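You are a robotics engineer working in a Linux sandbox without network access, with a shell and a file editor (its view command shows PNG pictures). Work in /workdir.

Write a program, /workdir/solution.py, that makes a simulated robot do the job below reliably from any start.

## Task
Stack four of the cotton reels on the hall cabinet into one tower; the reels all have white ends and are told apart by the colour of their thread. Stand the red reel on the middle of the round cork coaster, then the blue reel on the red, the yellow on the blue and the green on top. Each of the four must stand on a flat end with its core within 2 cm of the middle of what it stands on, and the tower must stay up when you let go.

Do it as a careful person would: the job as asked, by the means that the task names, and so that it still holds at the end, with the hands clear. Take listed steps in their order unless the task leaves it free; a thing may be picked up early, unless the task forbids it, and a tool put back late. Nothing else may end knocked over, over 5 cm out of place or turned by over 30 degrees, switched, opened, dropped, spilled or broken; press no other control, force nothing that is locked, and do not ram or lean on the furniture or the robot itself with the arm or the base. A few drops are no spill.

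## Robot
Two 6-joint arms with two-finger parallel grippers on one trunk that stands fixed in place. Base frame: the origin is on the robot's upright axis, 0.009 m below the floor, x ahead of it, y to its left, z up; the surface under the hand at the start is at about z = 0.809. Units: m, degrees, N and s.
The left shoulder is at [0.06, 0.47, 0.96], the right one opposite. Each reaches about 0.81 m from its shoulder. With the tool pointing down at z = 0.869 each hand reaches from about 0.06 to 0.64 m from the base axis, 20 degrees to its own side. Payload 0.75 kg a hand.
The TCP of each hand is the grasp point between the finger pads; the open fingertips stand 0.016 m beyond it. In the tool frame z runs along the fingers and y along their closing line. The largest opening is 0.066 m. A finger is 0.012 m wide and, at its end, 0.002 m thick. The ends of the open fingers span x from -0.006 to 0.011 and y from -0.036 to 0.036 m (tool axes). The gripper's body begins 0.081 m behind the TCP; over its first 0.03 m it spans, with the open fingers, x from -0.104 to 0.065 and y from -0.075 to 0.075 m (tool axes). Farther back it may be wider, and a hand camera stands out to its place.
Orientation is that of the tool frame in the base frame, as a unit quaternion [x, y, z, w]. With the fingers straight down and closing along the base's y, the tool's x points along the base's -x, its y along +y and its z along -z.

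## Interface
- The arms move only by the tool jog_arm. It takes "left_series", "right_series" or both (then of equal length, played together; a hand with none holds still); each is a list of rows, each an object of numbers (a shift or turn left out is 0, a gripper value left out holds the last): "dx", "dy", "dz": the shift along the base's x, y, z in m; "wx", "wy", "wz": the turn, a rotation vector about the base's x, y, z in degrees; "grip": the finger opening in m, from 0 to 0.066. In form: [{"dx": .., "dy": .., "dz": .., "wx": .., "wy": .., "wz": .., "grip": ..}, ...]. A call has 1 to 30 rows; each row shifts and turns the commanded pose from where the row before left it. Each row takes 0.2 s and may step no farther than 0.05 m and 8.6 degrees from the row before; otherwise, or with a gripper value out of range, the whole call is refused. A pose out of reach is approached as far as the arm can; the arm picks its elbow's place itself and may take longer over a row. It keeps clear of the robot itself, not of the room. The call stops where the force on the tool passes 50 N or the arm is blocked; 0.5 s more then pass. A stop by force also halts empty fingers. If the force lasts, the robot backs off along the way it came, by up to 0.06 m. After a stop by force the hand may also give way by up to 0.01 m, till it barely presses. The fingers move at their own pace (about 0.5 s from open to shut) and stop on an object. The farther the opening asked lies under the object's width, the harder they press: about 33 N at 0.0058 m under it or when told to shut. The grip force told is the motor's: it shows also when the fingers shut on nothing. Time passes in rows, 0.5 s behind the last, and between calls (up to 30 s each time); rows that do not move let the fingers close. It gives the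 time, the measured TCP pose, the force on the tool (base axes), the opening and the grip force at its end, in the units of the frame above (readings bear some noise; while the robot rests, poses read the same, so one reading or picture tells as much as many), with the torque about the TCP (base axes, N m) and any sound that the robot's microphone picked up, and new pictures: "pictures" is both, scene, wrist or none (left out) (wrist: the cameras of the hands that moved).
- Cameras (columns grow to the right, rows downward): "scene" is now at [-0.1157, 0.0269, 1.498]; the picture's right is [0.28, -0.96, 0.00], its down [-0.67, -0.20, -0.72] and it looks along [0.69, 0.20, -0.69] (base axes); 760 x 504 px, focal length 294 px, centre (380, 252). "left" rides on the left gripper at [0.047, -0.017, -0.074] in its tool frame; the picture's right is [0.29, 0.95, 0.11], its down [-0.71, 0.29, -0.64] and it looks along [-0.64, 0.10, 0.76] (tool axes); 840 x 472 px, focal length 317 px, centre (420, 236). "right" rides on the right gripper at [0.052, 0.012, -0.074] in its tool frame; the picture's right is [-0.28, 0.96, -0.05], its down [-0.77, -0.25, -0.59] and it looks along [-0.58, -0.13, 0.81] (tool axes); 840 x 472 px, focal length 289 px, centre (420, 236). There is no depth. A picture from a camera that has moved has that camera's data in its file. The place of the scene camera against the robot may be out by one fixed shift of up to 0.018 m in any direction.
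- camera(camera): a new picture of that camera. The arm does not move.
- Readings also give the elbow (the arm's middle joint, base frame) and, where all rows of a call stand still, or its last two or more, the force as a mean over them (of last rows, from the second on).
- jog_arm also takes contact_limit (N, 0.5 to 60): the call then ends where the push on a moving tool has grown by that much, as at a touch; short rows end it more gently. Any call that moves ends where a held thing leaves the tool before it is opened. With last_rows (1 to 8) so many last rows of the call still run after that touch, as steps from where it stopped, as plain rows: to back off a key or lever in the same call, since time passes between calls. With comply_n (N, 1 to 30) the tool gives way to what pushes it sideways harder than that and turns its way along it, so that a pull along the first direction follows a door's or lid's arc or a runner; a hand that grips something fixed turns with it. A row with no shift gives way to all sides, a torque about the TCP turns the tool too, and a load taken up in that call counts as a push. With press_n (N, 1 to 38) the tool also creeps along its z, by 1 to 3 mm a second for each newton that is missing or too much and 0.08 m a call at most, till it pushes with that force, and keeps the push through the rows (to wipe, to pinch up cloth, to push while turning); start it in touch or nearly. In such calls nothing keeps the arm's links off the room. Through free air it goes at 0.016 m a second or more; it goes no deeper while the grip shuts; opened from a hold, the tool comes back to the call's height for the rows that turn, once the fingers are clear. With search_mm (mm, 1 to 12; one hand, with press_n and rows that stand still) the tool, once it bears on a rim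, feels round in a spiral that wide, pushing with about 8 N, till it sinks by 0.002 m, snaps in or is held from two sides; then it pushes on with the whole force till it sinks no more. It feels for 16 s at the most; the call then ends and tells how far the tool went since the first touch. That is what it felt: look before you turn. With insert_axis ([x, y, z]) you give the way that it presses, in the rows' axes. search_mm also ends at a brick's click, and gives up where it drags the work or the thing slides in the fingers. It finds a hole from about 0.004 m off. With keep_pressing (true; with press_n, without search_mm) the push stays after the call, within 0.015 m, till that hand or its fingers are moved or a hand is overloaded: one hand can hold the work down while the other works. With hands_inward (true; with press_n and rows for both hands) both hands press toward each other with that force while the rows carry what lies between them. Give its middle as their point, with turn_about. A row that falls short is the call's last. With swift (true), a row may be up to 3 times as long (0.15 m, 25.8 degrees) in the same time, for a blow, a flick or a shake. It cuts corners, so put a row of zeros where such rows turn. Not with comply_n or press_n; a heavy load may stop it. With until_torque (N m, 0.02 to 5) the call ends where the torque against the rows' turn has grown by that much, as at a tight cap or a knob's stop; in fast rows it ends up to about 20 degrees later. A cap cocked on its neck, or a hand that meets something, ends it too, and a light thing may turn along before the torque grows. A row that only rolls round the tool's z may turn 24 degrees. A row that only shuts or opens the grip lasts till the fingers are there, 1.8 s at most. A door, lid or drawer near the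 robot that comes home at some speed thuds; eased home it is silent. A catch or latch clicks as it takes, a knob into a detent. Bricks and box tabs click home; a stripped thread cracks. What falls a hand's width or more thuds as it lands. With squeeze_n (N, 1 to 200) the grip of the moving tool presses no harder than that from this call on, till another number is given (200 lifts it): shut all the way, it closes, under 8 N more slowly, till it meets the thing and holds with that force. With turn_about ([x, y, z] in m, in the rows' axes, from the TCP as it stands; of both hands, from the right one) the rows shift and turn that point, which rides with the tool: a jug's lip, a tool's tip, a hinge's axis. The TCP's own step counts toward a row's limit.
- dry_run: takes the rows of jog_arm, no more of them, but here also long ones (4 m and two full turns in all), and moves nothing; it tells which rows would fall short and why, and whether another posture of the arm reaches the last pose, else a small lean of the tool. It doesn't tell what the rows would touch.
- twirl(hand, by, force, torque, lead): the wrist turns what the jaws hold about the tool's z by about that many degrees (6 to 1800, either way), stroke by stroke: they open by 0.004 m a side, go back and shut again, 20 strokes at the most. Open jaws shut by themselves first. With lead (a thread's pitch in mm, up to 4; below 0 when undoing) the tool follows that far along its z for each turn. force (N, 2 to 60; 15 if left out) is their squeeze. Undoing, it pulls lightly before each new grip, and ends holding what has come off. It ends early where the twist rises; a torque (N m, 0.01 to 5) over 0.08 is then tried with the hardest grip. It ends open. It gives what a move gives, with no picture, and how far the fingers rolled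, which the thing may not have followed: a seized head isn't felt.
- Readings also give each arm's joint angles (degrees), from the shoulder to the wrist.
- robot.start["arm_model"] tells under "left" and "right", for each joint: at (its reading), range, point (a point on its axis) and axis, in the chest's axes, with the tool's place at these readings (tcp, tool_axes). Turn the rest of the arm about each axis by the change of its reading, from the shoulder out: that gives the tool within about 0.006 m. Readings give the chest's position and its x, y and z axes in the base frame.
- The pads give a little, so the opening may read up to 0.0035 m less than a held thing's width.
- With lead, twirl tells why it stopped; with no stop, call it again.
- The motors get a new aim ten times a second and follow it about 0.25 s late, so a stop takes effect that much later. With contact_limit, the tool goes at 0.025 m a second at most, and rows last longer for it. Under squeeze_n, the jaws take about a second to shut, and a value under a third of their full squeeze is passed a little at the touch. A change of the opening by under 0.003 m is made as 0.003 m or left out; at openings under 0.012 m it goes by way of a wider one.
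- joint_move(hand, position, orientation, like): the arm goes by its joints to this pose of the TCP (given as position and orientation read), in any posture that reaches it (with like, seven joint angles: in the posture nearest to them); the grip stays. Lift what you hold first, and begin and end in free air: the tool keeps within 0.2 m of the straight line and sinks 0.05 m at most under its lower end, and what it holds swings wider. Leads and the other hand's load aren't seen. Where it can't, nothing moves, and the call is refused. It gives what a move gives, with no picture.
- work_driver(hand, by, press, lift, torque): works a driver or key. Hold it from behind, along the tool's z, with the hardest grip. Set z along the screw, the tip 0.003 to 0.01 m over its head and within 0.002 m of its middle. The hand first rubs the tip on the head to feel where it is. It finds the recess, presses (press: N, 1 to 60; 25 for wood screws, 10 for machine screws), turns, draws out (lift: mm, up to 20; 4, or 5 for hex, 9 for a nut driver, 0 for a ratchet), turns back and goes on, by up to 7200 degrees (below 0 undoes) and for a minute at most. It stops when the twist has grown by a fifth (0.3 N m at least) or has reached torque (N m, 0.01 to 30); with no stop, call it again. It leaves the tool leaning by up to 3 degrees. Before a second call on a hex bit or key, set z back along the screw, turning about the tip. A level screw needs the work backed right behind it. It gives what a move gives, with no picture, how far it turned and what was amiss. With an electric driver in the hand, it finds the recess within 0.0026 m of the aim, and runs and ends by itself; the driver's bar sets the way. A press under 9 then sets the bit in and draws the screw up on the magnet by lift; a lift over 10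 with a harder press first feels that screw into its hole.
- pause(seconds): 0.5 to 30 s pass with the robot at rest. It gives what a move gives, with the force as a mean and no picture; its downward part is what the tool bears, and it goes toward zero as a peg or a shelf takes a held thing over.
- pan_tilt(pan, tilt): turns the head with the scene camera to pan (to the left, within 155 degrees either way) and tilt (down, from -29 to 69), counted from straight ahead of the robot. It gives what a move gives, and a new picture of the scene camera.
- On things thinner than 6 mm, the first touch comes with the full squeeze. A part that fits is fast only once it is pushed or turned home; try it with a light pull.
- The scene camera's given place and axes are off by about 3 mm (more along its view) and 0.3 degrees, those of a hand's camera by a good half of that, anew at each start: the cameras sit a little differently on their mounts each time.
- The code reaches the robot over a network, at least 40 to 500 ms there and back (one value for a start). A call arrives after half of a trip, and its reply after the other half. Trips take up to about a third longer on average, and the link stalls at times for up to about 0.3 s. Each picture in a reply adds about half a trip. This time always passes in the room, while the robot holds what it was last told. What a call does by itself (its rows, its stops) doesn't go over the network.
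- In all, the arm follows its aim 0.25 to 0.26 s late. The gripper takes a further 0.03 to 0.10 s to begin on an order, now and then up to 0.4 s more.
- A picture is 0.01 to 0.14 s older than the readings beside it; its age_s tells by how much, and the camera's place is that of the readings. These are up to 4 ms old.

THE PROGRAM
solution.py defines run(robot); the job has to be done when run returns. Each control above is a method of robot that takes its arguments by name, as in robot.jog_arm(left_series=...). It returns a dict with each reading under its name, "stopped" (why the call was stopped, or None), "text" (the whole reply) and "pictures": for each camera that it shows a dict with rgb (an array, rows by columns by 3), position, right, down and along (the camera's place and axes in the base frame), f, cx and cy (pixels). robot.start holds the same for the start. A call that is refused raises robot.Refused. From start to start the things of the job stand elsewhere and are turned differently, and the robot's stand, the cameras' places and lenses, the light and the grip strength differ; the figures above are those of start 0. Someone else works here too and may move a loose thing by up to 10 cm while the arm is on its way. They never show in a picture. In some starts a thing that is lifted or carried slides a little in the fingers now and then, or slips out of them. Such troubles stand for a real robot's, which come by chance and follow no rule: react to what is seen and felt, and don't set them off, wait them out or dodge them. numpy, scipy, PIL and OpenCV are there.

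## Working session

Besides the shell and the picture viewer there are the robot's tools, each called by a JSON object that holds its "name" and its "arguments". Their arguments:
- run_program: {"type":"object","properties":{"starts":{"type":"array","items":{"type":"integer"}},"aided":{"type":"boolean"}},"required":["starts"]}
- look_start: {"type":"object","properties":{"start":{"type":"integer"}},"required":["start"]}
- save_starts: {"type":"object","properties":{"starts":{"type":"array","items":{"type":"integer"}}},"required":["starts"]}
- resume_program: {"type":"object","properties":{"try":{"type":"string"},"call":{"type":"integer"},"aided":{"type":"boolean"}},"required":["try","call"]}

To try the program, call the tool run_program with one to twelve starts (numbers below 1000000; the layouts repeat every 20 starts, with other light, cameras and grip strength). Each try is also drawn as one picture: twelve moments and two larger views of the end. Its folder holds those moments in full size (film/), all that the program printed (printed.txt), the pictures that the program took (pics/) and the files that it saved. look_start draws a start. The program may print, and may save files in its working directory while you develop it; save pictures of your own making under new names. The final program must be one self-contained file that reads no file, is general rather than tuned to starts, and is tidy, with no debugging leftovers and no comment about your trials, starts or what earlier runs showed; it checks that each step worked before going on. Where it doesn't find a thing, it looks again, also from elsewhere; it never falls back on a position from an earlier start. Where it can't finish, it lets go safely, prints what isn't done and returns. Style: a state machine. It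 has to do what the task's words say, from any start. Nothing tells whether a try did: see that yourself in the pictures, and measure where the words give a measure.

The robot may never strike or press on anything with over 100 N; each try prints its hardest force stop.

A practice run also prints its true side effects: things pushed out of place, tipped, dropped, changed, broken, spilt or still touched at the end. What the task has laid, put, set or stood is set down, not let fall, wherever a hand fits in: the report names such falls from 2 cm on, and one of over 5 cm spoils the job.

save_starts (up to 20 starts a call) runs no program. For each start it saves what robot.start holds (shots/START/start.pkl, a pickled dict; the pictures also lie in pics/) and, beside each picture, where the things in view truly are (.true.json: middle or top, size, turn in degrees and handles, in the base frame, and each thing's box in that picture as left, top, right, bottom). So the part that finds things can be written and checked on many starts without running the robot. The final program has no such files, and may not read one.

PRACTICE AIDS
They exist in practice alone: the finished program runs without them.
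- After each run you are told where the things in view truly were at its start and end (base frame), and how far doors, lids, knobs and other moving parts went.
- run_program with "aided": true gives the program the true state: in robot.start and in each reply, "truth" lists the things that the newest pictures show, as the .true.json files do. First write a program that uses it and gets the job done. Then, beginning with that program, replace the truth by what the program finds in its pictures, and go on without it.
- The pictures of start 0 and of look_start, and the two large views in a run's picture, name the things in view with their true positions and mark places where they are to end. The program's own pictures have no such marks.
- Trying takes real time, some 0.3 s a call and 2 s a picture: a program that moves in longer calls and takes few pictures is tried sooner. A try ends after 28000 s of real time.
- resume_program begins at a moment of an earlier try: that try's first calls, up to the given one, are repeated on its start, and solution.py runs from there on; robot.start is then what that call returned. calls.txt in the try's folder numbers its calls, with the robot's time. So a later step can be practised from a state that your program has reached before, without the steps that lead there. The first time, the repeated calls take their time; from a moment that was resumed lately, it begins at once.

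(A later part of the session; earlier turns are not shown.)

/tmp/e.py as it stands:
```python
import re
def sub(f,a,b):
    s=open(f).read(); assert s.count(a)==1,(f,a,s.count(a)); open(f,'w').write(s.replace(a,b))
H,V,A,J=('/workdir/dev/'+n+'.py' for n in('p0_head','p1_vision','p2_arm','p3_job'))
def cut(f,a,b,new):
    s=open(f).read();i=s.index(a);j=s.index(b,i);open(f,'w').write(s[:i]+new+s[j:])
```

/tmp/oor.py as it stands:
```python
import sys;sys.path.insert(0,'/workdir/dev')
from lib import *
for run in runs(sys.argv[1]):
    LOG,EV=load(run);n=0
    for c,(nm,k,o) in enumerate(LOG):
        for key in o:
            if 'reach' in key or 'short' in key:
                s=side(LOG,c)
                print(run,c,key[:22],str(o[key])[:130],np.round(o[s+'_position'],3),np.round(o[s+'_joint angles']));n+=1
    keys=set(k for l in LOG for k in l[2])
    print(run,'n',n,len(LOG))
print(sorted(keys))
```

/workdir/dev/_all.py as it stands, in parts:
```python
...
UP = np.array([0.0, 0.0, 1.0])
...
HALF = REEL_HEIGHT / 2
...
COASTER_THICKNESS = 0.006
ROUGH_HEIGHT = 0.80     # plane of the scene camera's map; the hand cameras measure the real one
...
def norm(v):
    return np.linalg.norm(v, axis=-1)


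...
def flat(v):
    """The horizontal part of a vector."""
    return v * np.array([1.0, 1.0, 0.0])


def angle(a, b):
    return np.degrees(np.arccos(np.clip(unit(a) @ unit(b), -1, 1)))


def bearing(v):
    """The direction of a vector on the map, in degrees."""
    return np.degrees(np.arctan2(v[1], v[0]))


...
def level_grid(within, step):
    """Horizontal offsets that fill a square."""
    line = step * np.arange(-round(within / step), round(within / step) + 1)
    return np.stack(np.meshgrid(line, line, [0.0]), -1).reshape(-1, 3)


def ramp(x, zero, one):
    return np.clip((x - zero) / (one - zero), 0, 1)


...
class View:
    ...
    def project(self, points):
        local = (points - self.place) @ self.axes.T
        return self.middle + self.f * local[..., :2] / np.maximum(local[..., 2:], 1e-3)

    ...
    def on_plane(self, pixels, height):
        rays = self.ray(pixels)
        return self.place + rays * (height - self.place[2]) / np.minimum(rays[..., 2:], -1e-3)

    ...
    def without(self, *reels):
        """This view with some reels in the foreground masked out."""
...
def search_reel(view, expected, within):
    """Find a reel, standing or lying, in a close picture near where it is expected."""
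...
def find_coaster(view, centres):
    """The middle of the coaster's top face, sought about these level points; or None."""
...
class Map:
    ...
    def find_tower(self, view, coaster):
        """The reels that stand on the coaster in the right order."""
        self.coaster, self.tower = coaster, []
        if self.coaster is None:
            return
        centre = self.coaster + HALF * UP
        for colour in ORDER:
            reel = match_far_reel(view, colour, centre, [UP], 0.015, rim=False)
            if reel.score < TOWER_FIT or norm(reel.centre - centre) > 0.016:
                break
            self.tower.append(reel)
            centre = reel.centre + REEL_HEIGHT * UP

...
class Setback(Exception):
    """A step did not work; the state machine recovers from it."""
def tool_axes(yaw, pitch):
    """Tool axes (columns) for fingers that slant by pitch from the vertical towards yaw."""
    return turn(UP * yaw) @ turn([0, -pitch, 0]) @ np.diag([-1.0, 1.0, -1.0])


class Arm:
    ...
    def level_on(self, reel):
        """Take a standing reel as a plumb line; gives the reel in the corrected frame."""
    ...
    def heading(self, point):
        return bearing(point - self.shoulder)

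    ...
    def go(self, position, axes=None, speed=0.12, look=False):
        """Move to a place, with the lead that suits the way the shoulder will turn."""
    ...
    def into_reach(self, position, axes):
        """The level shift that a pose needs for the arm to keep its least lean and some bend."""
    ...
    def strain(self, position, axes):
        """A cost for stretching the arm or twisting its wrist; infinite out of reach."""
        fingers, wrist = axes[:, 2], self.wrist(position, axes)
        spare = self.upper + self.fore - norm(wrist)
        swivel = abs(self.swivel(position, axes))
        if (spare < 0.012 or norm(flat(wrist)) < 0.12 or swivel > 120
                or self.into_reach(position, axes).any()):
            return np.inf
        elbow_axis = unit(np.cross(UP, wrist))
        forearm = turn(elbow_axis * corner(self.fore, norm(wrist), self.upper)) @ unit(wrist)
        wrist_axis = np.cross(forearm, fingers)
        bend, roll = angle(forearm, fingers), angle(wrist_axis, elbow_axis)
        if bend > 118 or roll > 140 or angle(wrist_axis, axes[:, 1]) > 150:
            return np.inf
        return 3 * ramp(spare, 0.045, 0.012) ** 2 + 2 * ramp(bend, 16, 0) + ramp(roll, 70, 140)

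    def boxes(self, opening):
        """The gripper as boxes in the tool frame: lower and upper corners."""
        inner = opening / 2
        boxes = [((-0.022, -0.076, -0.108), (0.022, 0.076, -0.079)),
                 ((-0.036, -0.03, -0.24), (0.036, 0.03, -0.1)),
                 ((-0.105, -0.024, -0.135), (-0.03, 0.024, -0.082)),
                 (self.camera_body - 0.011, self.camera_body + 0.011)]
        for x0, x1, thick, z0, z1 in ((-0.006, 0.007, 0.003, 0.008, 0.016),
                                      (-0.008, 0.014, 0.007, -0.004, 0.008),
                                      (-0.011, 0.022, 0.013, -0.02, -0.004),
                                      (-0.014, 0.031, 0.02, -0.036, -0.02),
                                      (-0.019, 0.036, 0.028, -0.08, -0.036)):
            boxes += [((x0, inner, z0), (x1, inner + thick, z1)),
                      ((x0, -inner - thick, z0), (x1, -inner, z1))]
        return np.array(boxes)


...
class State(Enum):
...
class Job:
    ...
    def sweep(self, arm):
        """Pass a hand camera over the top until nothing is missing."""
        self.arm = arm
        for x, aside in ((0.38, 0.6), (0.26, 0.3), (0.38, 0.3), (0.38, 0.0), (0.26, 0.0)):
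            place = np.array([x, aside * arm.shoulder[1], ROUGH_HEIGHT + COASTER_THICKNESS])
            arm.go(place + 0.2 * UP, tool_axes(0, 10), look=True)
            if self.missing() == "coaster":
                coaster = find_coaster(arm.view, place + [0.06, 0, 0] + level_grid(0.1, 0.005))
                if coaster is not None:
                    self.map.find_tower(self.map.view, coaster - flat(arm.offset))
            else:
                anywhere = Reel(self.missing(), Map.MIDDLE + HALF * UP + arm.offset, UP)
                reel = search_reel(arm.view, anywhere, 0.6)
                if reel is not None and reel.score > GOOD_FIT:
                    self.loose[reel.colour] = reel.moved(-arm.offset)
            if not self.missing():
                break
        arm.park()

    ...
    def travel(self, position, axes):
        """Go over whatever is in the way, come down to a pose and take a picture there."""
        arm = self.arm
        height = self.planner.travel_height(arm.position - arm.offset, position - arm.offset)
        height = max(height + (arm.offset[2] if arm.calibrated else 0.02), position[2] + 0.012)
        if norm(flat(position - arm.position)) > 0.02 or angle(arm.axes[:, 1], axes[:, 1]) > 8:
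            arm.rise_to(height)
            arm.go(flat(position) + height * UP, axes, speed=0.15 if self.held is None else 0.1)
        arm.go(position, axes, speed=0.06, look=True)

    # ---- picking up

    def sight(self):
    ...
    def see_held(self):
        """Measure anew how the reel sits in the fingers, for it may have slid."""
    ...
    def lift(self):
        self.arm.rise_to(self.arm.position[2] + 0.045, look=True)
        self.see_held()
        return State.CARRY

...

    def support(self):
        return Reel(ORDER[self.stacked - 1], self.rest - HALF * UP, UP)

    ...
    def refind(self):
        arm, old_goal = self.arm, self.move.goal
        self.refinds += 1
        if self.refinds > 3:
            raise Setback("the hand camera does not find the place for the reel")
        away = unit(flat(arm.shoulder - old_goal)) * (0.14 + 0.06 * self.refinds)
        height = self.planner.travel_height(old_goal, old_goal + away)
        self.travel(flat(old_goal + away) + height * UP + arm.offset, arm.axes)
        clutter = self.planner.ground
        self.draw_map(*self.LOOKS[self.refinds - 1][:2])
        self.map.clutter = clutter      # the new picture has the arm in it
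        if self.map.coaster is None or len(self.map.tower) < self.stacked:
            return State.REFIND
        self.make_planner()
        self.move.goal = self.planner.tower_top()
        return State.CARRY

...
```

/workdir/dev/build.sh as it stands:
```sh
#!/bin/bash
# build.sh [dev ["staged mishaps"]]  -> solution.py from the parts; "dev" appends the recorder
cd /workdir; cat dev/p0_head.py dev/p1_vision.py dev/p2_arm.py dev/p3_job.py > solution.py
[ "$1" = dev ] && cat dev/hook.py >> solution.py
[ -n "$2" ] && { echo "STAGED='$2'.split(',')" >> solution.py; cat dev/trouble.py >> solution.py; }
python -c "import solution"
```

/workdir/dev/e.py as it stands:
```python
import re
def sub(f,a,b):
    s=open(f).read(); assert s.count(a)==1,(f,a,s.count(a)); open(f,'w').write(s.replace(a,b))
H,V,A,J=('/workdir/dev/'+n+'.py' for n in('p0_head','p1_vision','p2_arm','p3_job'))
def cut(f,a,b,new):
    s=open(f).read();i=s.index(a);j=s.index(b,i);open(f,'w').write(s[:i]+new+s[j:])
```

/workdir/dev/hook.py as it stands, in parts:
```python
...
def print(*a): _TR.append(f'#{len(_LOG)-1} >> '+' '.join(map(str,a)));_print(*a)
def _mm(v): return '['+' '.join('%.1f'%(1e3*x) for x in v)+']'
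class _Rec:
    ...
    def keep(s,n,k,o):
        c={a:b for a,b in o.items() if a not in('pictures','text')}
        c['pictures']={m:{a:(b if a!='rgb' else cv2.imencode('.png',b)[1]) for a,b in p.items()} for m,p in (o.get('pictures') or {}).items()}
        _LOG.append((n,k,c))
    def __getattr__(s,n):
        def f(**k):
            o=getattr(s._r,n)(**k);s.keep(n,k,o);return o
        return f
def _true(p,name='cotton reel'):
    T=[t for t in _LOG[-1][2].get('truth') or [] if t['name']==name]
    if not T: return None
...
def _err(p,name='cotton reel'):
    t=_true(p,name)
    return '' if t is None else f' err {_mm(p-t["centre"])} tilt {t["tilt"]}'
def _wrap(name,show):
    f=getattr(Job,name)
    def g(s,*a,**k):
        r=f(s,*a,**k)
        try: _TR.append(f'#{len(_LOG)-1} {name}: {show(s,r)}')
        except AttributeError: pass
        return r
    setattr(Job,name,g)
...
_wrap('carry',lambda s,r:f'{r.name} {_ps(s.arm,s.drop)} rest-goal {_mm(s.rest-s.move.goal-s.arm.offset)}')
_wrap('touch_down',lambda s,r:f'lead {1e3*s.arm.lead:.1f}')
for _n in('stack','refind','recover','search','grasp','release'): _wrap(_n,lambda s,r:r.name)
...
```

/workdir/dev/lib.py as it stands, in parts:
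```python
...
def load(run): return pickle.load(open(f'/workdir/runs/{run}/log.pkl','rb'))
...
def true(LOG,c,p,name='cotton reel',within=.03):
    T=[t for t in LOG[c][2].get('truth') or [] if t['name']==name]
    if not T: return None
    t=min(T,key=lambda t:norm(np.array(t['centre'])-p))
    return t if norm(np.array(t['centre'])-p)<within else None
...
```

View /tmp/w.png

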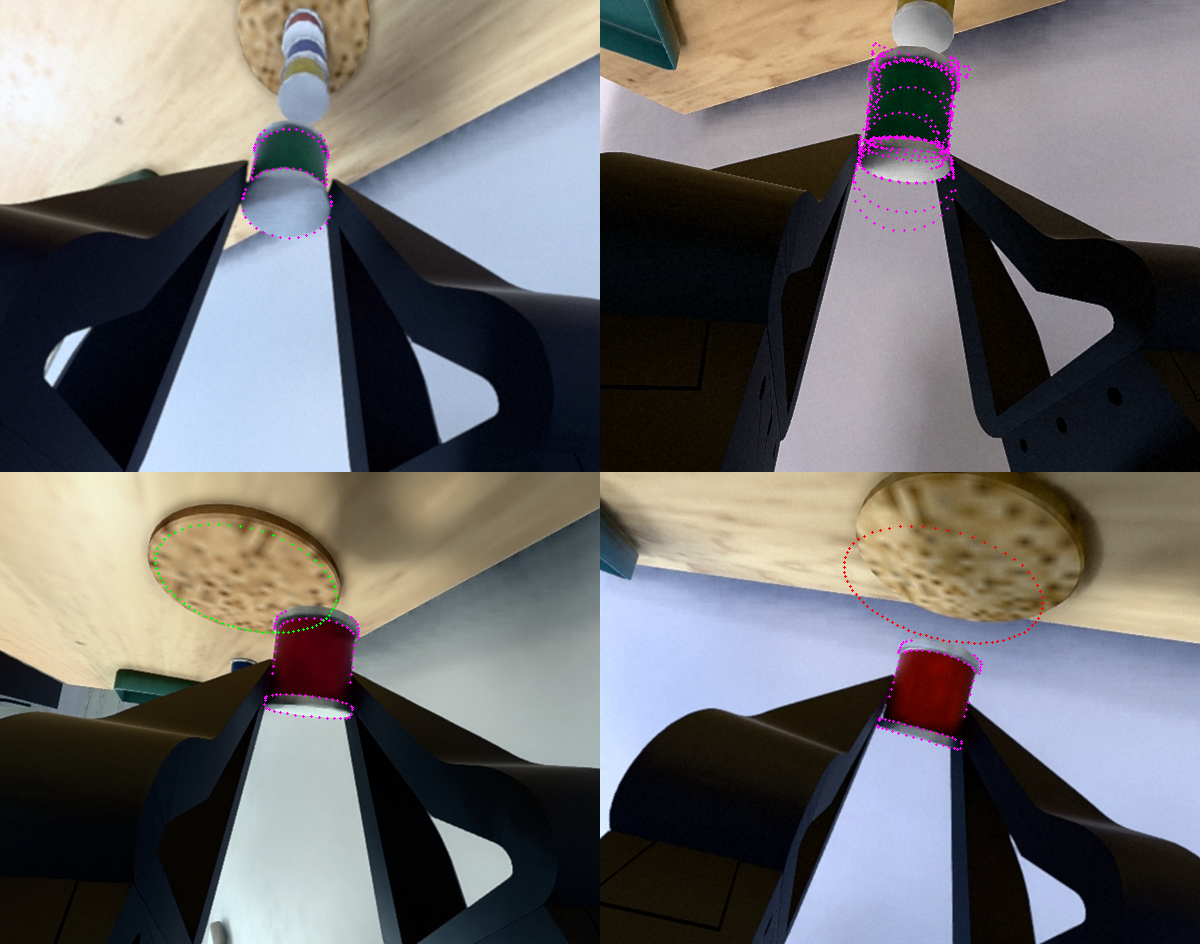

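```bash
cd /workdir; python - <<'E'
import json,glob,collections
C=collections.Counter()
for f in glob.glob('shots/*/pics/000_scene.true.json'):
    for t in json.load(open(f))['things']:
        if t['name'] in('coaster','cotton reel'): C[t['name'],tuple(t['size'])]+=1
print(C)
E
for r in 309 311; do echo == $r; grep -v "see_standing" runs/017_start$r/trace.txt | sed -n 1,32p | cut -c1-150 | grep -v "draw_map\|refind:\|search: SURVEY"; done
```

```text
Counter({('cotton reel', (0.03, 0.03, 0.03)): 400, ('coaster', (0.1, 0.1, 0.006)): 80})
== 309
#14 search: PLAN
#14 plan: SIGHT red left pitch 30 swivel 0 open 0.066 cost 0.0 tower True stand True
#16 sight: PLAN red [341.8 -99.4 800.9] s0.81 lean 0.0 offset [11.9 -9.3 -14.1] tilt 4.3 err [-0.2 0.6 -10.1] tilt 0
#16 plan: SIGHT red left pitch 30 swivel 0 open 0.066 cost 0.0 tower True stand True
#17 sight: GRASP red [345.1 -98.2 803.3] s0.81 lean 0.0 offset [15.2 -8.2 -11.7] tilt 3.7 err [3.1 1.8 -7.7] tilt 0
#21 ***** staged slide red
slide [3.5 0.0 -4.5] -17
#23 grasp: LIFT
#24 see_held: tool [7.5 2.0 11.0] s0.72 lean 1.3 w 0.0264 lead 29 err [3.6 1.4 -5.5] tilt 0
#27 see_held: tool [7.2 2.2 10.9] s0.66 lean 1.0 w 0.0264 lead -7 err [-3.6 -9.2 -1.8] tilt 3
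#27 see_rest: False miss [10.3 -39.3 -42.7] err [16.7 11.6 -4.5] tilt 0
#27 carry: REFIND pitch 47 swivel -30 open 0.066 cost 2.2 rest-goal [0.0 0.0 0.0]
#37 >> REFIND: the hand camera does not find the place for the reel
#38 recover: CARRY
#40 carry: PUT_DOWN pitch 48 swivel 30 open 0.066 cost 2.9 rest-goal [0.0 0.0 0.0]
#40 see_held: tool [7.5 1.8 11.1] s0.68 lean 1.3 w 0.0264 lead 0 err [7.8 -10.4 5.3] tilt 4
#42 touch_down: lead 0.0
#45 release: WITHDRAW
== 311
#14 search: PLAN
#14 plan: SIGHT red left pitch 40 swivel 15 open 0.066 cost 1.3 tower True stand True
#16 sight: PLAN red [314.7 -175.2 815.2] s0.86 lean 0.0 offset [-15.9 -7.4 0.2] tilt 4.2 err [-11.3 -12.2 3.2] tilt 0
#16 plan: SIGHT red left pitch 40 swivel 15 open 0.066 cost 1.5 tower True stand True
#17 sight: GRASP red [311.5 -176.6 815.9] s0.83 lean 0.0 offset [-19.1 -8.7 0.9] tilt 3.5 err [-14.5 -13.6 3.9] tilt 0
#21 ***** staged slide red
slide [4.4 0.0 -5.6] -11
#23 grasp: LIFT
#24 see_held: tool [7.3 1.3 6.0] s0.69 lean 2.1 w 0.0258 lead 30 err [-12.6 -9.5 7.0] tilt 1
#27 see_held: tool [7.2 1.5 6.0] s0.59 lean 1.0 w 0.0258 lead -10 err [-14.8 -10.8 1.8] tilt 4
#27 see_rest: False miss [35.1 -22.4 -40.5] err [-8.7 -21.2 8.3] tilt 0
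#27 carry: REFIND pitch 50 swivel 15 open 0.066 cost 2.7 rest-goal [0.0 0.0 0.0]
#37 >> REFIND: the hand camera does not find the place for the reel
#38 recover: CARRY
#40 carry: PUT_DOWN pitch 50 swivel 30 open 0.066 cost 3.1 rest-goal [0.0 0.0 0.0]
#40 see_held: tool [7.4 1.6 6.0] s0.65 lean 1.5 w 0.0258 lead -6 err [-15.8 -9.4 0.9] tilt 2
#53 touch_down: lead -12.6
#56 release: WITHDRAW
```

```bash
cd /workdir; python /tmp/oor.py '01[67]*' | cut -c1-250 | grep -v "^\['"; python dev/t_co2.py '010*' '015*' '016*' '017*'
```

```text
016_start314 n 0 187
016_start326 56 right hand out of reac row 8 (row 8: joint 5 at its end (1 is at the shoulder); short by 0.016 m and 0.0 degrees) [ 0.421 -0.137  0.991] [ 49.  53.   0.  23. -20. 126. -49.]
016_start326 n 1 169
016_start340 n 0 235
016_start356 n 0 161
017_start301 n 0 191
017_start305 40 left hand out of reach row 8 (row 8: the arm is stretched; short by 0.008 m and 0.0 degrees) [0.488 0.026 1.023] [47. 52.  0. 15. -2. 93. -0.]
017_start305 n 1 182
017_start309 39 left hand out of reach row 6 (row 6: joint 6 at its end (1 is at the shoulder); short by 0.016 m and 3.0 degrees) [0.302 0.202 0.879] [  47.   -3.    0.  148.  168.   12. -176.]
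017_start309 40 left hand out of reach row 1 (row 1: joint 6 at its end (1 is at the shoulder); short by 0.009 m and 2.0 degrees) [0.302 0.201 0.877] [  47.   -2.    0.  148.  169.   12. -176.]
017_start309 41 left hand out of reach row 2 (row 2: joint 6 at its end (1 is at the shoulder); short by 0.007 m and 1.0 degrees) [0.303 0.193 0.874] [  48.   -1.    0.  146.  170.   12. -176.]
017_start309 42 left hand out of reach row 16 (row 16: joint 6 at its end (1 is at the shoulder); short by 0.004 m and 1.0 degrees) [0.31  0.186 0.854] [  46.    6.    0.  146.  169.   21. -176.]
017_start309 136 right hand out of reac row 8 (row 8: the arm is stretched; short by 0.007 m and 0.0 degrees) [0.444 0.07  1.027] [54. 54.  0. 14.  1. 80. -1.]
017_start309 149 right hand out of reac row 5 (row 5: the arm can't take that pose from this posture; short by 0.001 m and 4.0 degrees) [ 0.484 -0.058  0.822] [ 43.  37.   0.  96.  57.   3. -57.]
017_start309 n 6 238
017_start311 185 right hand out of reac row 1 (row 1: the arm can't take that pose from this posture; short by 0.016 m and 4.0 degrees) [0.355 0.16  0.882] [65. 46.  0. 73. -5. -0.  5.]
017_start311 186 right hand out of reac row 2 (row 2: the arm can't take that pose from this posture; short by 0.009 m and 2.0 degrees) [0.356 0.162 0.908] [65. 44.  0. 73. -4. -0.  4.]
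017_start311 194 right hand out of reac row 5 (row 5: joint 6 at its end (1 is at the shoulder); short by 0.018 m and 3.0 degrees) [0.35  0.016 1.04 ] [  58.   10.    0.   99. -170.  -12.  174.]
017_start311 196 right hand out of reac row 2 (row 2: joint 6 at its end (1 is at the shoulder); short by 0.009 m and 2.0 degrees) [ 0.349 -0.005  1.062] [  57.    6.    0.  101. -171.  -15.  175.]
017_start311 199 right hand out of reac row 3 (row 3: joint 6 at its end (1 is at the shoulder); short by 0.008 m and 3.0 degrees) [ 0.344 -0.036  1.079] [  55.    1.    0.  101. -171.  -26.  175.]
017_start311 205 right hand out of reac row 1 (row 1: joint 4, 6 at its end (1 is at the shoulder); short by 0.01 m and 2.0 degrees) [0.339 0.074 0.859] [  62.   36.    0.   86. -175.  -17.  176.]
017_start311 210 right hand out of reac row 7 (row 7: joint 4, 6 at its end (1 is at the shoulder); short by 0.017 m and 1.0 degrees) [0.359 0.115 0.954] [  62.   38.    0.   62. -176.  -40.  175.]
017_start311 211 right hand out of reac row 2 (row 2: joint 4, 6 at its end (1 is at the shoulder); short by 0.008 m and 3.0 degrees) [0.369 0.109 0.982] [  61.   36.    0.   62. -175.  -39.  175.]
017_start311 212 right hand out of reac row 2 (row 2: joint 4, 6 at its end (1 is at the shoulder); short by 0.004 m and 2.0 degrees) [0.372 0.103 1.005] [  60.   33.    0.   64. -175.  -38.  175.]
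017_start311 217 right hand out of reac row 6 (row 6: joint 4, 6 at its end (1 is at the shoulder); short by 0.009 m and 2.0 degrees) [ 0.428 -0.082  0.981] [  46.   12.    0.  102. -175.  -21.  175.]
017_start311 218 right hand out of reac row 1 (row 1: joint 4, 6 at its end (1 is at the shoulder); short by 0.009 m and 2.0 degrees) [ 0.43 -0.08  0.98] [  46.   12.    0.  102. -175.  -21.  175.]
017_start311 223 right hand out of reac row 2 (row 2: joint 4, 6 at its end (1 is at the shoulder); short by 0.01 m and 1.0 degrees) [ 0.333 -0.18   0.982] [  46.  -13.    0.  133. -176.  -12.  176.]
017_start311 224 right hand out of reac row 2 (row 2: joint 4, 6 at its end (1 is at the shoulder); short by 0.012 m and 1.0 degrees) [ 0.342 -0.171  0.98 ] [  46.  -10.    0.  130. -175.  -13.  175.]
017_start311 229 right hand out of reac row 2 (row 2: joint 4, 6 at its end (1 is at the shoulder); short by 0.01 m and 1.0 degrees) [ 0.293 -0.222  0.975] [  46.  -24.    0.  144. -174.  -12.  174.]
017_start311 230 right hand out of reac row 2 (row 2: joint 4, 6 at its end (1 is at the shoulder); short by 0.012 m and 1.0 degrees) [ 0.302 -0.215  0.974] [  46.  -22.    0.  142. -176.  -12.  175.]
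017_start311 232 right hand out of reac row 1 (row 1: joint 4, 6 at its end (1 is at the shoulder); short by 0.017 m and 5.0 degrees) [ 0.303 -0.214  0.973] [  46.  -21.    0.  142. -176.  -12.  175.]
017_start311 233 right hand out of reac row 1 (row 1: joint 4, 6 at its end (1 is at the shoulder); short by 0.009 m and 2.0 degrees) [ 0.304 -0.214  0.972] [  46.  -21.    0.  142. -176.  -12.  176.]
017_start311 n 17 278
017_start313 n 0 184
0.002 43 old [1.9 3.  4.7] z [0.2 1.2 2.3] free [1.2 2.5 3. ] z [-2.6 -1.2 -0.4  0.4  1.2] fw [-2.4 -1.   0. ] 
      plane [2.  3.  4.9] half [1.5 2.7 3.3] [0.5 1.1 1.3]
0.008 39 old [2.1 3.7 5.1] z [0.6 2.1 3. ] free [1.5 2.6 4. ] z [-1.3 -1.  -0.4  0.3  0.6] fw [-2.6 -1.3 -0.3] 
      plane [2.3 4.  5.3] half [1.8 3.1 4.1] [0.3 1.2 1.5]
0.03 36 old [2.8 4.5 5.9] z [1.  2.  3.6] free [1.8 3.  3.4] z [-1.5 -1.2 -0.5  0.3  1.4] fw [-2.8 -1.6 -0.8] 
      plane [2.8 4.5 6. ] half [2.2 3.8 4.6] [0.5 1.3 2.4]
1 23 old [ 4.3  8.2 69.2] z [0.8 2.7 6.5] free [3.7 5.9 8.2] z [-3.9 -1.1 -0.2  1.3  2.8] fw [-5.3 -3.5 -1. ] 
      plane [ 4.3  8.4 20.9] half [ 3.9  7.1 13.1] [0.3 1.1 3.1]
[ 0.04    0.0088  0.0027  0.0082  0.0025 -0.0036  0.0091  0.0074  0.0001] ('017_start309', 27)
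[ 0.058   0.0086  0.0024  0.0068 -0.0002 -0.0067  0.0088  0.0078  0.0011] ('010_start15', 16)
[ 0.062   0.0065  0.0013  0.0059 -0.0001 -0.0054  0.0065  0.0062  0.0006] ('017_start301', 25)
[ 0.06    0.0063  0.      0.0058 -0.001  -0.0055  0.0065  0.0061  0.0005] ('010_start9', 15)
[ 0.056   0.0061  0.0008  0.0055 -0.0002 -0.0035  0.0061  0.0058  0.0003] ('010_start13', 14)
```

```bash
cd /tmp && cat > ed5.py <<'E'
from e import *
cut(A,'''        bend, roll = angle(forearm''','''    def boxes''','''        dip = wrist_axis @ elbow_axis   # where this passes zero, the wrist flips over
        if dip < 0.1 or angle(forearm, fingers) > 118 or angle(wrist_axis, axes[:, 1]) > 150:
            return np.inf
        return 3 * ramp(spare, 0.045, 0.012) ** 2 + 2 * ramp(dip, 0.3, 0.1)

''')
sub(V,'''        self.coaster, self.tower = coaster, []
        if self.coaster is None:
            return
''','''        self.coaster, self.tower = None, []
        if coaster is None:
            return
        self.coaster = view.on_plane(view.project(coaster), ROUGH_HEIGHT + COASTER_THICKNESS)
''')
sub(J,'''self.map.find_tower(self.map.view, coaster - flat(arm.offset))''','''self.map.find_tower(self.map.view, coaster - arm.offset)''')
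sub(J,'''        arm.go(position, axes, speed=0.06, look=True)
''','''        arm.go(position, axes, speed=0.06, look=True)
        if norm(position + arm.into_reach(position, axes) - arm.position) > 0.035:
            raise Setback(f"the {arm.side} hand did not get where it was sent")
''')
cut(J,'''        self.see_held()
        expected, within''','''    def support''','''        rest = self.seek_rest()
        if rest is None:    # look again, from one side and past the held reel
            axes = tool_axes(bearing(axes[:, 1]) - 90, 33)
            self.travel(self.rest - axes @ [0, np.copysign(0.055, arm.camera[1]), 0.09], axes)
            rest = self.seek_rest()
        if rest is None:
            return State.REFIND
        if norm(rest - self.rest) > 0.025:
            arm.offset += rest - self.rest
            return State.CARRY
        # The distance is the picture's weak point: the height of the grasp has a say in it.
        sight, higher = rest - arm.view.place, np.clip((self.rest - rest)[2] / 2, -0.0015, 0.0015)
        self.rest = rest + sight * higher / sight[2]
        return State.STACK

    def seek_rest(self):
        """Find the coaster or the tower's top from a little way off; None if it is not there."""
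        self.see_held()
        view, within = self.arm.view.without(self.seen), 0.05 if self.refinds else 0.025
        if not self.stacked:
            return find_coaster(view, np.concatenate(
                [self.rest + higher * UP + level_grid(within, 0.005) for higher in (-0.008, 0, 0.008)]))
        support = search_reel(view, self.support(), within)
        if support is None or angle(support.axis, UP) > 12:
            return None
        return self.arm.level_on(support).centre + HALF * UP

''')
sub(J,'''        self.travel(flat(old_goal + away) + height * UP + arm.offset, arm.axes)''','''        self.travel(flat(old_goal + away) + height * UP + arm.offset,
                    tool_axes(arm.heading(old_goal), 5))''')
sub('/workdir/dev/hook.py',"_wrap('touch_down'","_wrap('seek_rest',lambda s,r:'None' if r is None else _mm(r-s.rest)+(_err(r-HALF*UP) if s.stacked else _err(r-.003*UP,'coaster')))\n_wrap('touch_down'")
sub('/workdir/dev/hook.py',"s.keep(n,k,o);return o","s.keep(n,k,o)\n            for q in o:\n                if 'out of reach' in q: _TR.append(f'#{len(_LOG)-1} OUT OF REACH {\"out of reach\" in o[\"text\"]} {o[q]}')\n            return o")
E
python ed5.py; cd /workdir; (python dev/t_plan.py | cut -c1-130 > /tmp/plan.txt &) ; python dev/t_map2.py | tail -8 | cut -c1-200; sleep 20; cat /tmp/plan.txt;  python dev/t_lying.py '011*' lying
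```

```text
333 0.614 0.320 [  2 -11   6] 0 0.75/2 0.32L/465|0.56/4 0.49L/487 0.43L/199|0.76/0 0.37/287 0.35L/244|0.76/1 2286
353 0.612 0.320 [ 2 -4  6] 0 0.69/2 0.37L/470|0.46L/3 0.34L/159 0.33L/248|0.64/0 0.35/292|0.67/3 2408
2 of 80
Counter({'stand(10) tower': 38, 'shift(90) stand(10) tower': 16, 'shift(90) stand(18) tower': 16, 'stand(18) tower': 11, 'stand(26) tower': 7, 'shift(90) stand(26) tower': 5, 'NONE': 3})
5.0
['NONE'] 011_start104 n3 [ 0.5443 -0.0108] wall 0.018 room 0.029 a53 1s
['NONE'] 011_start20 n2 [ 0.566  -0.1975] wall 0.015 room 0.061 a59 2s
['NONE'] 011_start62 n3 [0.4804 0.0189] wall 0.121 room 0.032 a34 1s
```

```bash
cd /workdir; cat /tmp/plan.txt | sed -n '7p;10p;12p;14p;16p'; grep -c "RELAY\|NONE" /tmp/plan.txt; dev/build.sh dev "slide red,slide blue,belief yellow,slide green,goal blue" && echo ok
```

```text
6 r p20 +45(5.0) +0(0.3) | r p30 +0(0.2) +0(0.3) | r p30 +0(0.0) +0(0.3) | l p25 +0(0.0) +0(0.3) 7s
9 l p30 +0(0.0) +0(0.0) | r p35 +0(0.3) +0(0.6) | l p25 -45(1.4) +0(0.3) | l p40 +30(3.3) +0(0.9) 4s
11 l p40 +15(1.0) +0(0.7) | l p40 +0(0.7) +0(0.9) | r p35 +0(0.3) +0(1.0) | r p40 +0(1.6) +0(1.0) 4s
13 l p30 +0(0.0) +0(0.0) | l p35 -15n(3.5) +0(0.5) | l p25 +0(0.0) +0(0.3) | l p25 +0(0.1) +0(0.3) 5s
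15 l p30 +0(0.0) -15(0.1) | l p30 +0(0.0) -15(0.3) | l p30 +30(0.7) +0(0.5) | l p30 +15(3.6) +0(1.0) 3s
0
ok
```

{"name": "run_program", "arguments": {"starts": [301,305,309,311,306], "aided": true}}

```text
start 301: the program ran to its end; ended at 284 s after 140 calls; force stops 0; side effects: none; picture: runs/018_start301/film.png
truly, at the start (base frame, m): cotton reel middle [0.272, -0.057, 0.812], turned -106.0 degrees; coaster middle [0.395, 0.087, 0.8], turned 93.0 degrees; cotton reel middle [0.466, 0.005, 0.812], turned -106.0 degrees; cotton reel middle [0.279, 0.213, 0.812], turned 137.0 degrees; cotton reel middle [0.423, 0.259, 0.812], turned 139.0 degrees; cotton reel middle [0.307, 0.303, 0.812], turned 93.0 degrees; meter key middle [0.352, 0.439, 0.806], turned 71.0 degrees; key bowl middle [0.431, -0.223, 0.812], turned 76.0 degrees; top hall cabinet drawer middle [0.34, 0.085, 0.633], slid to 0.0 (shut 0.0, open 0.208)
truly, at the end (base frame, m): cotton reel middle [0.397, 0.087, 0.818], turned -84.0 degrees; coaster middle [0.396, 0.087, 0.8], turned 93.0 degrees; cotton reel middle [0.396, 0.087, 0.848], turned -106.0 degrees; cotton reel middle [0.394, 0.086, 0.878], turned 78.0 degrees; cotton reel middle [0.393, 0.086, 0.908], turned 105.0 degrees; cotton reel middle [0.307, 0.303, 0.812], turned 93.0 degrees; meter key middle [0.352, 0.439, 0.806], turned 71.0 degrees; key bowl middle [0.431, -0.223, 0.812], turned 76.0 degrees; room thermostat dial middle [0.56, -0.355, 1.327], turned to 60.0 degrees (shut 0.0, open 240.0)
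truly, parts that move: top hall cabinet drawer slides from 0 (shut) to 208 (open) mm: 0 at the start, 0 to 0 on the way, 0 at the end; room thermostat dial turns from 0 (shut) to 240 (open) degrees: 60 at the start, 60 to 60 on the way, 60 at the end; right hall cabinet door turns from 0 (shut) to 108 (open) degrees: 0 at the start, 0 to 0 on the way, 0 at the end; left hall cabinet door turns from 0 (shut) to 108 (open) degrees: 0 at the start, 0 to 0 on the way, 0 at the end
The red reel stands, 4 mm from the middle.
The blue reel stands, 2 mm from the middle.
The yellow reel stands, 1 mm from the middle.
The green reel stands, 1 mm from the middle.
Done: the tower stands on the coaster, red, blue, yellow, green.

start 305: the program ran to its end; ended at 359 s after 147 calls; force stops 0; side effects: none; picture: runs/018_start305/film.png
truly, at the start (base frame, m): cotton reel middle [0.314, -0.131, 0.823], turned -166.0 degrees; coaster middle [0.488, 0.017, 0.811], turned -143.0 degrees; cotton reel middle [0.4, -0.102, 0.823], turned 142.0 degrees; cotton reel middle [0.352, 0.147, 0.823], turned -6.0 degrees; cotton reel middle [0.412, 0.174, 0.823], turned 44.0 degrees; cotton reel middle [0.358, 0.239, 0.823], turned 89.0 degrees; key bowl middle [0.406, -0.255, 0.823], turned 122.0 degrees; meter key middle [0.428, 0.35, 0.817], turned 123.0 degrees; glue stick middle [0.5, 0.441, 0.856], turned -124.0 degrees; top hall cabinet drawer middle [0.376, 0.019, 0.643], slid to 0.0 (shut 0.0, open 0.208); room thermostat dial middle [0.563, -0.436, 1.338], turned to 60.0 degrees (shut 0.0, open 240.0)
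truly, at the end (base frame, m): cotton reel middle [0.487, 0.016, 0.829], turned -145.0 degrees; coaster middle [0.488, 0.017, 0.811], turned -143.0 degrees; cotton reel middle [0.487, 0.017, 0.859], turned 169.0 degrees; cotton reel middle [0.486, 0.016, 0.889], turned -50.0 degrees; cotton reel middle [0.484, 0.017, 0.919], turned 54.0 degrees; cotton reel middle [0.358, 0.239, 0.823], turned 89.0 degrees; meter key middle [0.428, 0.35, 0.817], turned 123.0 degrees; key bowl middle [0.406, -0.255, 0.823], turned 122.0 degrees; glue stick middle [0.5, 0.441, 0.856], turned -124.0 degrees; room thermostat dial middle [0.563, -0.436, 1.338], turned to 60.0 degrees (shut 0.0, open 240.0)
truly, parts that move: top hall cabinet drawer slides from 0 (shut) to 208 (open) mm: 0 at the start, 0 to 0 on the way, 0 at the end; room thermostat dial turns from 0 (shut) to 240 (open) degrees: 60 at the start, 60 to 60 on the way, 60 at the end; right hall cabinet door turns from 0 (shut) to 108 (open) degrees: 0 at the start, 0 to 0 on the way, 0 at the end; left hall cabinet door turns from 0 (shut) to 108 (open) degrees: 0 at the start, 0 to 0 on the way, 0 at the end
The red reel stands, 1 mm from the middle.
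The blue reel stands, 1 mm from the middle.
The yellow reel stands, 2 mm from the middle.
The green reel stands, 1 mm from the middle.
Done: the tower stands on the coaster, red, blue, yellow, green.

start 309: the program ran to its end; ended at 424 s after 200 calls; force stops 0; side effects: none; picture: runs/018_start309/film.png
truly, at the start (base frame, m): cotton reel middle [0.342, -0.1, 0.811], turned 114.0 degrees; coaster middle [0.452, 0.074, 0.799], turned 98.0 degrees; cotton reel middle [0.486, -0.066, 0.811], turned 179.0 degrees; cotton reel middle [0.322, 0.205, 0.811], turned 58.0 degrees; cotton reel middle [0.508, 0.228, 0.811], turned -125.0 degrees; cotton reel middle [0.305, 0.295, 0.811], turned 91.0 degrees; key bowl middle [0.403, -0.275, 0.811], turned 85.0 degrees; meter key middle [0.297, 0.362, 0.805], turned 85.0 degrees; jar lid middle [0.455, 0.512, 0.887], turned 177.0 degrees; top hall cabinet drawer middle [0.331, 0.075, 0.631], slid to 0.0 (shut 0.0, open 0.208); preserve jar middle [0.455, 0.512, 0.838], turned 177.0 degrees
truly, at the end (base frame, m): cotton reel middle [0.451, 0.073, 0.817], turned -167.0 degrees; coaster middle [0.453, 0.073, 0.799], turned 98.0 degrees; cotton reel middle [0.449, 0.072, 0.847], turned -168.0 degrees; cotton reel middle [0.448, 0.072, 0.877], turned 20.0 degrees; cotton reel middle [0.449, 0.072, 0.907], turned 160.0 degrees; cotton reel middle [0.305, 0.295, 0.811], turned 91.0 degrees; meter key middle [0.297, 0.362, 0.805], turned 85.0 degrees; key bowl middle [0.403, -0.275, 0.811], turned 85.0 degrees; jar lid middle [0.455, 0.512, 0.887], turned 177.0 degrees; preserve jar middle [0.455, 0.512, 0.838], turned 177.0 degrees; room thermostat dial middle [0.537, -0.371, 1.326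], turned to 60.0 degrees (shut 0.0, open 240.0)
truly, parts that move: top hall cabinet drawer slides from 0 (shut) to 208 (open) mm: 0 at the start, 0 to 0 on the way, 0 at the end; room thermostat dial turns from 0 (shut) to 240 (open) degrees: 60 at the start, 60 to 60 on the way, 60 at the end; right hall cabinet door turns from 0 (shut) to 108 (open) degrees: 0 at the start, 0 to 0 on the way, 0 at the end
The red reel stands, 2 mm from the middle.
The blue reel stands, 1 mm from the middle.
REFIND: the hand camera does not find the place for the reel
The yellow reel stands, 0 mm from the middle.
The green reel stands, 1 mm from the middle.
Done: the tower stands on the coaster, red, blue, yellow, green.

start 311: the program ran to its end; ended at 361 s after 175 calls; force stops 0; side effects: none; picture: runs/018_start311/film.png
truly, at the start (base frame, m): cotton reel middle [0.326, -0.163, 0.812], turned -155.0 degrees; coaster middle [0.51, 0.015, 0.8], turned -168.0 degrees; cotton reel middle [0.398, -0.118, 0.812], turned -1.0 degrees; cotton reel middle [0.31, 0.097, 0.812], turned 47.0 degrees; cotton reel middle [0.354, 0.167, 0.812], turned -106.0 degrees; cotton reel middle [0.33, 0.232, 0.812], turned 88.0 degrees; meter key middle [0.406, 0.32, 0.806], turned 65.0 degrees; key bowl middle [0.423, -0.294, 0.812], turned 37.0 degrees; top hall cabinet drawer middle [0.345, 0.012, 0.633], slid to 0.0 (shut 0.0, open 0.208)
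truly, at the end (base frame, m): cotton reel middle [0.511, 0.015, 0.818], turned -102.0 degrees; coaster middle [0.511, 0.016, 0.8], turned -169.0 degrees; cotton reel middle [0.509, 0.013, 0.848], turned 27.0 degrees; cotton reel middle [0.509, 0.014, 0.878], turned 27.0 degrees; cotton reel middle [0.511, 0.016, 0.908], turned -124.0 degrees; meter key middle [0.406, 0.32, 0.806], turned 65.0 degrees; cotton reel middle [0.33, 0.232, 0.812], turned 88.0 degrees; key bowl middle [0.423, -0.294, 0.812], turned 37.0 degrees; room thermostat dial middle [0.527, -0.445, 1.327], turned to 60.0 degrees (shut 0.0, open 240.0)
truly, parts that move: top hall cabinet drawer slides from 0 (shut) to 208 (open) mm: 0 at the start, 0 to 0 on the way, 0 at the end; room thermostat dial turns from 0 (shut) to 240 (open) degrees: 60 at the start, 60 to 60 on the way, 60 at the end; right hall cabinet door turns from 0 (shut) to 108 (open) degrees: 0 at the start, 0 to 0 on the way, 0 at the end; left hall cabinet door turns from 0 (shut) to 108 (open) degrees: 0 at the start, 0 to 0 on the way, 0 at the end
The red reel stands, 2 mm from the middle.
CARRY: the blue reel sits badly in the fingers
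The blue reel stands, 3 mm from the middle.
The yellow reel stands, 1 mm from the middle.
GRASP: the green reel is not in the fingers
The green reel stands, 4 mm from the middle.
Done: the tower stands on the coaster, red, blue, yellow, green.

start 306: the program ran to its end; ended at 339 s after 145 calls; force stops 0; side effects: none; picture: runs/018_start306/film.png
truly, at the start (base frame, m): cotton reel middle [0.368, -0.173, 0.818], turned -137.0 degrees; coaster middle [0.411, 0.0, 0.806], turned -88.0 degrees; cotton reel middle [0.433, -0.12, 0.818], turned -135.0 degrees; cotton reel middle [0.252, 0.059, 0.818], turned 129.0 degrees; cotton reel middle [0.447, 0.164, 0.818], turned -153.0 degrees; cotton reel middle [0.307, 0.225, 0.818], turned 89.0 degrees; key bowl middle [0.363, -0.295, 0.818], turned 86.0 degrees; meter key middle [0.329, 0.373, 0.812], turned 142.0 degrees; top hall cabinet drawer middle [0.327, 0.005, 0.638], slid to 0.0 (shut 0.0, open 0.208)
truly, at the end (base frame, m): cotton reel middle [0.411, 0.001, 0.824], turned -171.0 degrees; coaster middle [0.411, 0.0, 0.806], turned -88.0 degrees; cotton reel middle [0.409, 0.001, 0.854], turned -124.0 degrees; cotton reel middle [0.409, 0.002, 0.884], turned 117.0 degrees; cotton reel middle [0.409, 0.002, 0.914], turned -169.0 degrees; key bowl middle [0.363, -0.295, 0.818], turned 86.0 degrees; meter key middle [0.329, 0.373, 0.812], turned 142.0 degrees; cotton reel middle [0.307, 0.225, 0.818], turned 89.0 degrees; room thermostat dial middle [0.519, -0.447, 1.333], turned to 60.0 degrees (shut 0.0, open 240.0)
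truly, parts that move: top hall cabinet drawer slides from 0 (shut) to 208 (open) mm: 0 at the start, 0 to 0 on the way, 0 at the end; room thermostat dial turns from 0 (shut) to 240 (open) degrees: 60 at the start, 60 to 60 on the way, 60 at the end; right hall cabinet door turns from 0 (shut) to 108 (open) degrees: 0 at the start, 0 to 0 on the way, 0 at the end
The red reel stands, 2 mm from the middle.
The blue reel stands, 2 mm from the middle.
The yellow reel stands, 1 mm from the middle.
The green reel stands, 1 mm from the middle.
Done: the tower stands on the coaster, red, blue, yellow, green.
```

```bash
cd /workdir; grep -h "OUT OF" runs/018*/trace.txt | cut -c1-160; grep "seek_rest" runs/018*/trace.txt | cut -c9-130 | sed 's/trace.txt://'; awk '/staged belief/{f=1} f{print} /REFIND: the/{exit}' runs/018_start309/trace.txt | cut -c1-140 | grep -v draw_map | head -24
```

```text
#29 OUT OF REACH True row 8 (row 8: the arm is stretched; short by 0.007 m and 0.0 degrees)
#106 OUT OF REACH True row 4 (row 4: the arm can't take that pose from this posture; short by 0.001 m and 3.0 degrees)
_start301/#15 seek_rest: [4.3 5.3 -3.0] err [-4.5 1.4 0.9] tilt 0
_start301/#43 seek_rest: None
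_start301/#45 seek_rest: None
_start301/#51 seek_rest: [1.6 4.8 5.9] err [-5.4 4.6 8.8] tilt 0
_start301/#77 seek_rest: [-2.7 4.4 1.3] err [-5.7 -3.6 4.3] tilt 0
_start301/#112 seek_rest: [10.5 -4.1 2.8] err [2.8 -7.5 6.2] tilt 0
_start301/#120 seek_rest: None
_start301/#122 seek_rest: [2.9 3.5 -3.2] err [-4.7 0.3 0.2] tilt 0
_start305/#15 seek_rest: [-4.8 0.2 1.3] err [-2.8 8.9 -2.7] tilt 0
_start305/#43 seek_rest: None
_start305/#46 seek_rest: None
_start305/#52 seek_rest: [3.5 -1.6 0.0] err [5.2 7.6 -4.1] tilt 0
_start305/#80 seek_rest: [-5.9 -0.9 -2.2] err [1.9 5.4 -2.5] tilt 0
_start305/#107 seek_rest: None
_start305/#109 seek_rest: [-1.7 1.0 -1.7] err [-3.6 5.1 -4.7] tilt 0
_start305/#117 seek_rest: None
_start305/#119 seek_rest: [2.9 2.8 -3.5] err [-0.4 7.1 -6.6] tilt 0
_start305/#127 seek_rest: None
_start305/#129 seek_rest: [-1.7 1.1 -2.1] err [-3.7 5.5 -5.1] tilt 0
_start306/#16 seek_rest: [0.8 -1.6 -1.4] err [1.7 -1.7 -0.6] tilt 0
_start306/#46 seek_rest: None
_start306/#48 seek_rest: None
_start306/#54 seek_rest: [-5.7 0.9 1.0] err [-2.1 -0.7 1.3] tilt 0
_start306/#79 seek_rest: [-3.6 -0.9 -0.4] err [1.5 -0.9 -0.1] tilt 0
_start306/#111 seek_rest: None
_start306/#113 seek_rest: [-0.2 -1.6 -0.5] err [-2.9 -9.0 -0.1] tilt 0
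_start306/#121 seek_rest: [-0.8 -2.1 1.3] err [-3.4 -9.4 1.7] tilt 0
_start306/#129 seek_rest: None
_start306/#131 seek_rest: [1.7 -1.6 -2.6] err [-2.8 -7.7 -2.2] tilt 0
_start309/#17 seek_rest: [8.7 -1.1 12.3] err [9.3 1.1 7.9] tilt 0
_start309/#47 seek_rest: None
_start309/#50 seek_rest: None
_start309/#56 seek_rest: [-1.6 1.9 -1.0] err [-3.0 0.2 -3.3] tilt 0
_start309/#82 seek_rest: [-10.0 -4.1 -5.5] err [3.9 -1.9 -1.8] tilt 0
_start309/#90 seek_rest: [-8.0 -5.6 -1.4] err [7.2 -3.4 2.3] tilt 0
_start309/#98 seek_rest: [-6.6 -3.8 -0.6] err [7.3 -3.9 3.1] tilt 0
_start309/#106 seek_rest: [-5.1 -5.0 -0.2] err [8.5 -3.1 3.4] tilt 0
_start309/#143 seek_rest: [-1.9 -3.6 2.4] err [4.0 -2.1 -1.0] tilt 0
_start309/#173 seek_rest: [-18.2 -1.4 -11.1] err [-7.1 -3.5 -6.7] tilt 0
_start309/#184 seek_rest: [-19.6 -5.0 -9.8] err [-8.5 -6.9 -5.4] tilt 0
_start311/#23 seek_rest: [5.2 1.8 -8.2] err [-12.1 -11.7 -0.1] tilt 0
_start311/#51 seek_rest: None
_start311/#53 seek_rest: None
_start311/#86 seek_rest: [3.5 4.3 -1.3] err [-5.8 -6.7 7.2] tilt 0
_start311/#115 seek_rest: [-3.7 -2.6 0.3] err [-1.9 -6.1 0.7] tilt 0
_start311/#159 seek_rest: [-1.9 -4.3 -1.0] err [0.1 -7.0 -1.0] tilt 0
#82 ***** staged belief yellow
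#83 see_held: tool [6.9 2.0 9.3] s0.62 lean 11.7 w 0.0255 lead -1 err [7.5 3.9 -2.5] tilt 15
#83 see_rest: False miss [-3.5 1.2 -14.9] err [3.0 -0.9 -0.3] tilt 0
#83 stack: REFIND
#87 refind: CARRY
#90 see_held: tool [6.8 1.9 9.2] s0.62 lean 1.0 w 0.0255 lead -4 err [6.6 3.6 -3.4] tilt 3
#90 seek_rest: [-8.0 -5.6 -1.4] err [7.2 -3.4 2.3] tilt 0
#90 carry: STACK pitch 27 swivel 0 open 0.066 cost 0.5 rest-goal [-8.3 -5.2 -0.7]
#91 see_held: tool [6.6 1.9 9.1] s0.63 lean 0.4 w 0.0255 lead 1 err [7.8 3.1 -2.4] tilt 7
#91 see_rest: False miss [1.0 -2.1 -17.6] err [6.8 -3.0 3.0] tilt 0
#91 stack: REFIND
#95 refind: CARRY
#98 see_held: tool [6.7 2.1 9.2] s0.62 lean 0.9 w 0.0255 lead -4 err [7.8 3.4 -3.0] tilt 6
#98 seek_rest: [-6.6 -3.8 -0.6] err [7.3 -3.9 3.1] tilt 0
#98 carry: STACK pitch 27 swivel 0 open 0.066 cost 0.5 rest-goal [-6.7 -3.7 -0.3]
#99 see_held: tool [6.8 1.9 9.2] s0.64 lean 0.5 w 0.0255 lead -2 err [7.4 2.6 -2.4] tilt 7
#99 see_rest: False miss [0.8 -3.3 -20.3] err [7.2 -3.7 3.4] tilt 0
#99 stack: REFIND
#103 refind: CARRY
#106 see_held: tool [6.8 1.7 9.3] s0.62 lean 1.0 w 0.0255 lead -7 err [7.7 2.8 -3.6] tilt 6
#106 seek_rest: [-5.1 -5.0 -0.2] err [8.5 -3.1 3.4] tilt 0
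#106 carry: STACK pitch 27 swivel 0 open 0.066 cost 0.5 rest-goal [-5.2 -5.0 -0.1]
#107 see_held: tool [6.7 1.8 9.2] s0.63 lean 0.7 w 0.0255 lead -1 err [7.8 2.6 -2.5] tilt 7
#107 see_rest: False miss [2.6 -3.6 -16.0] err [8.4 -3.1 3.5] tilt 0
```

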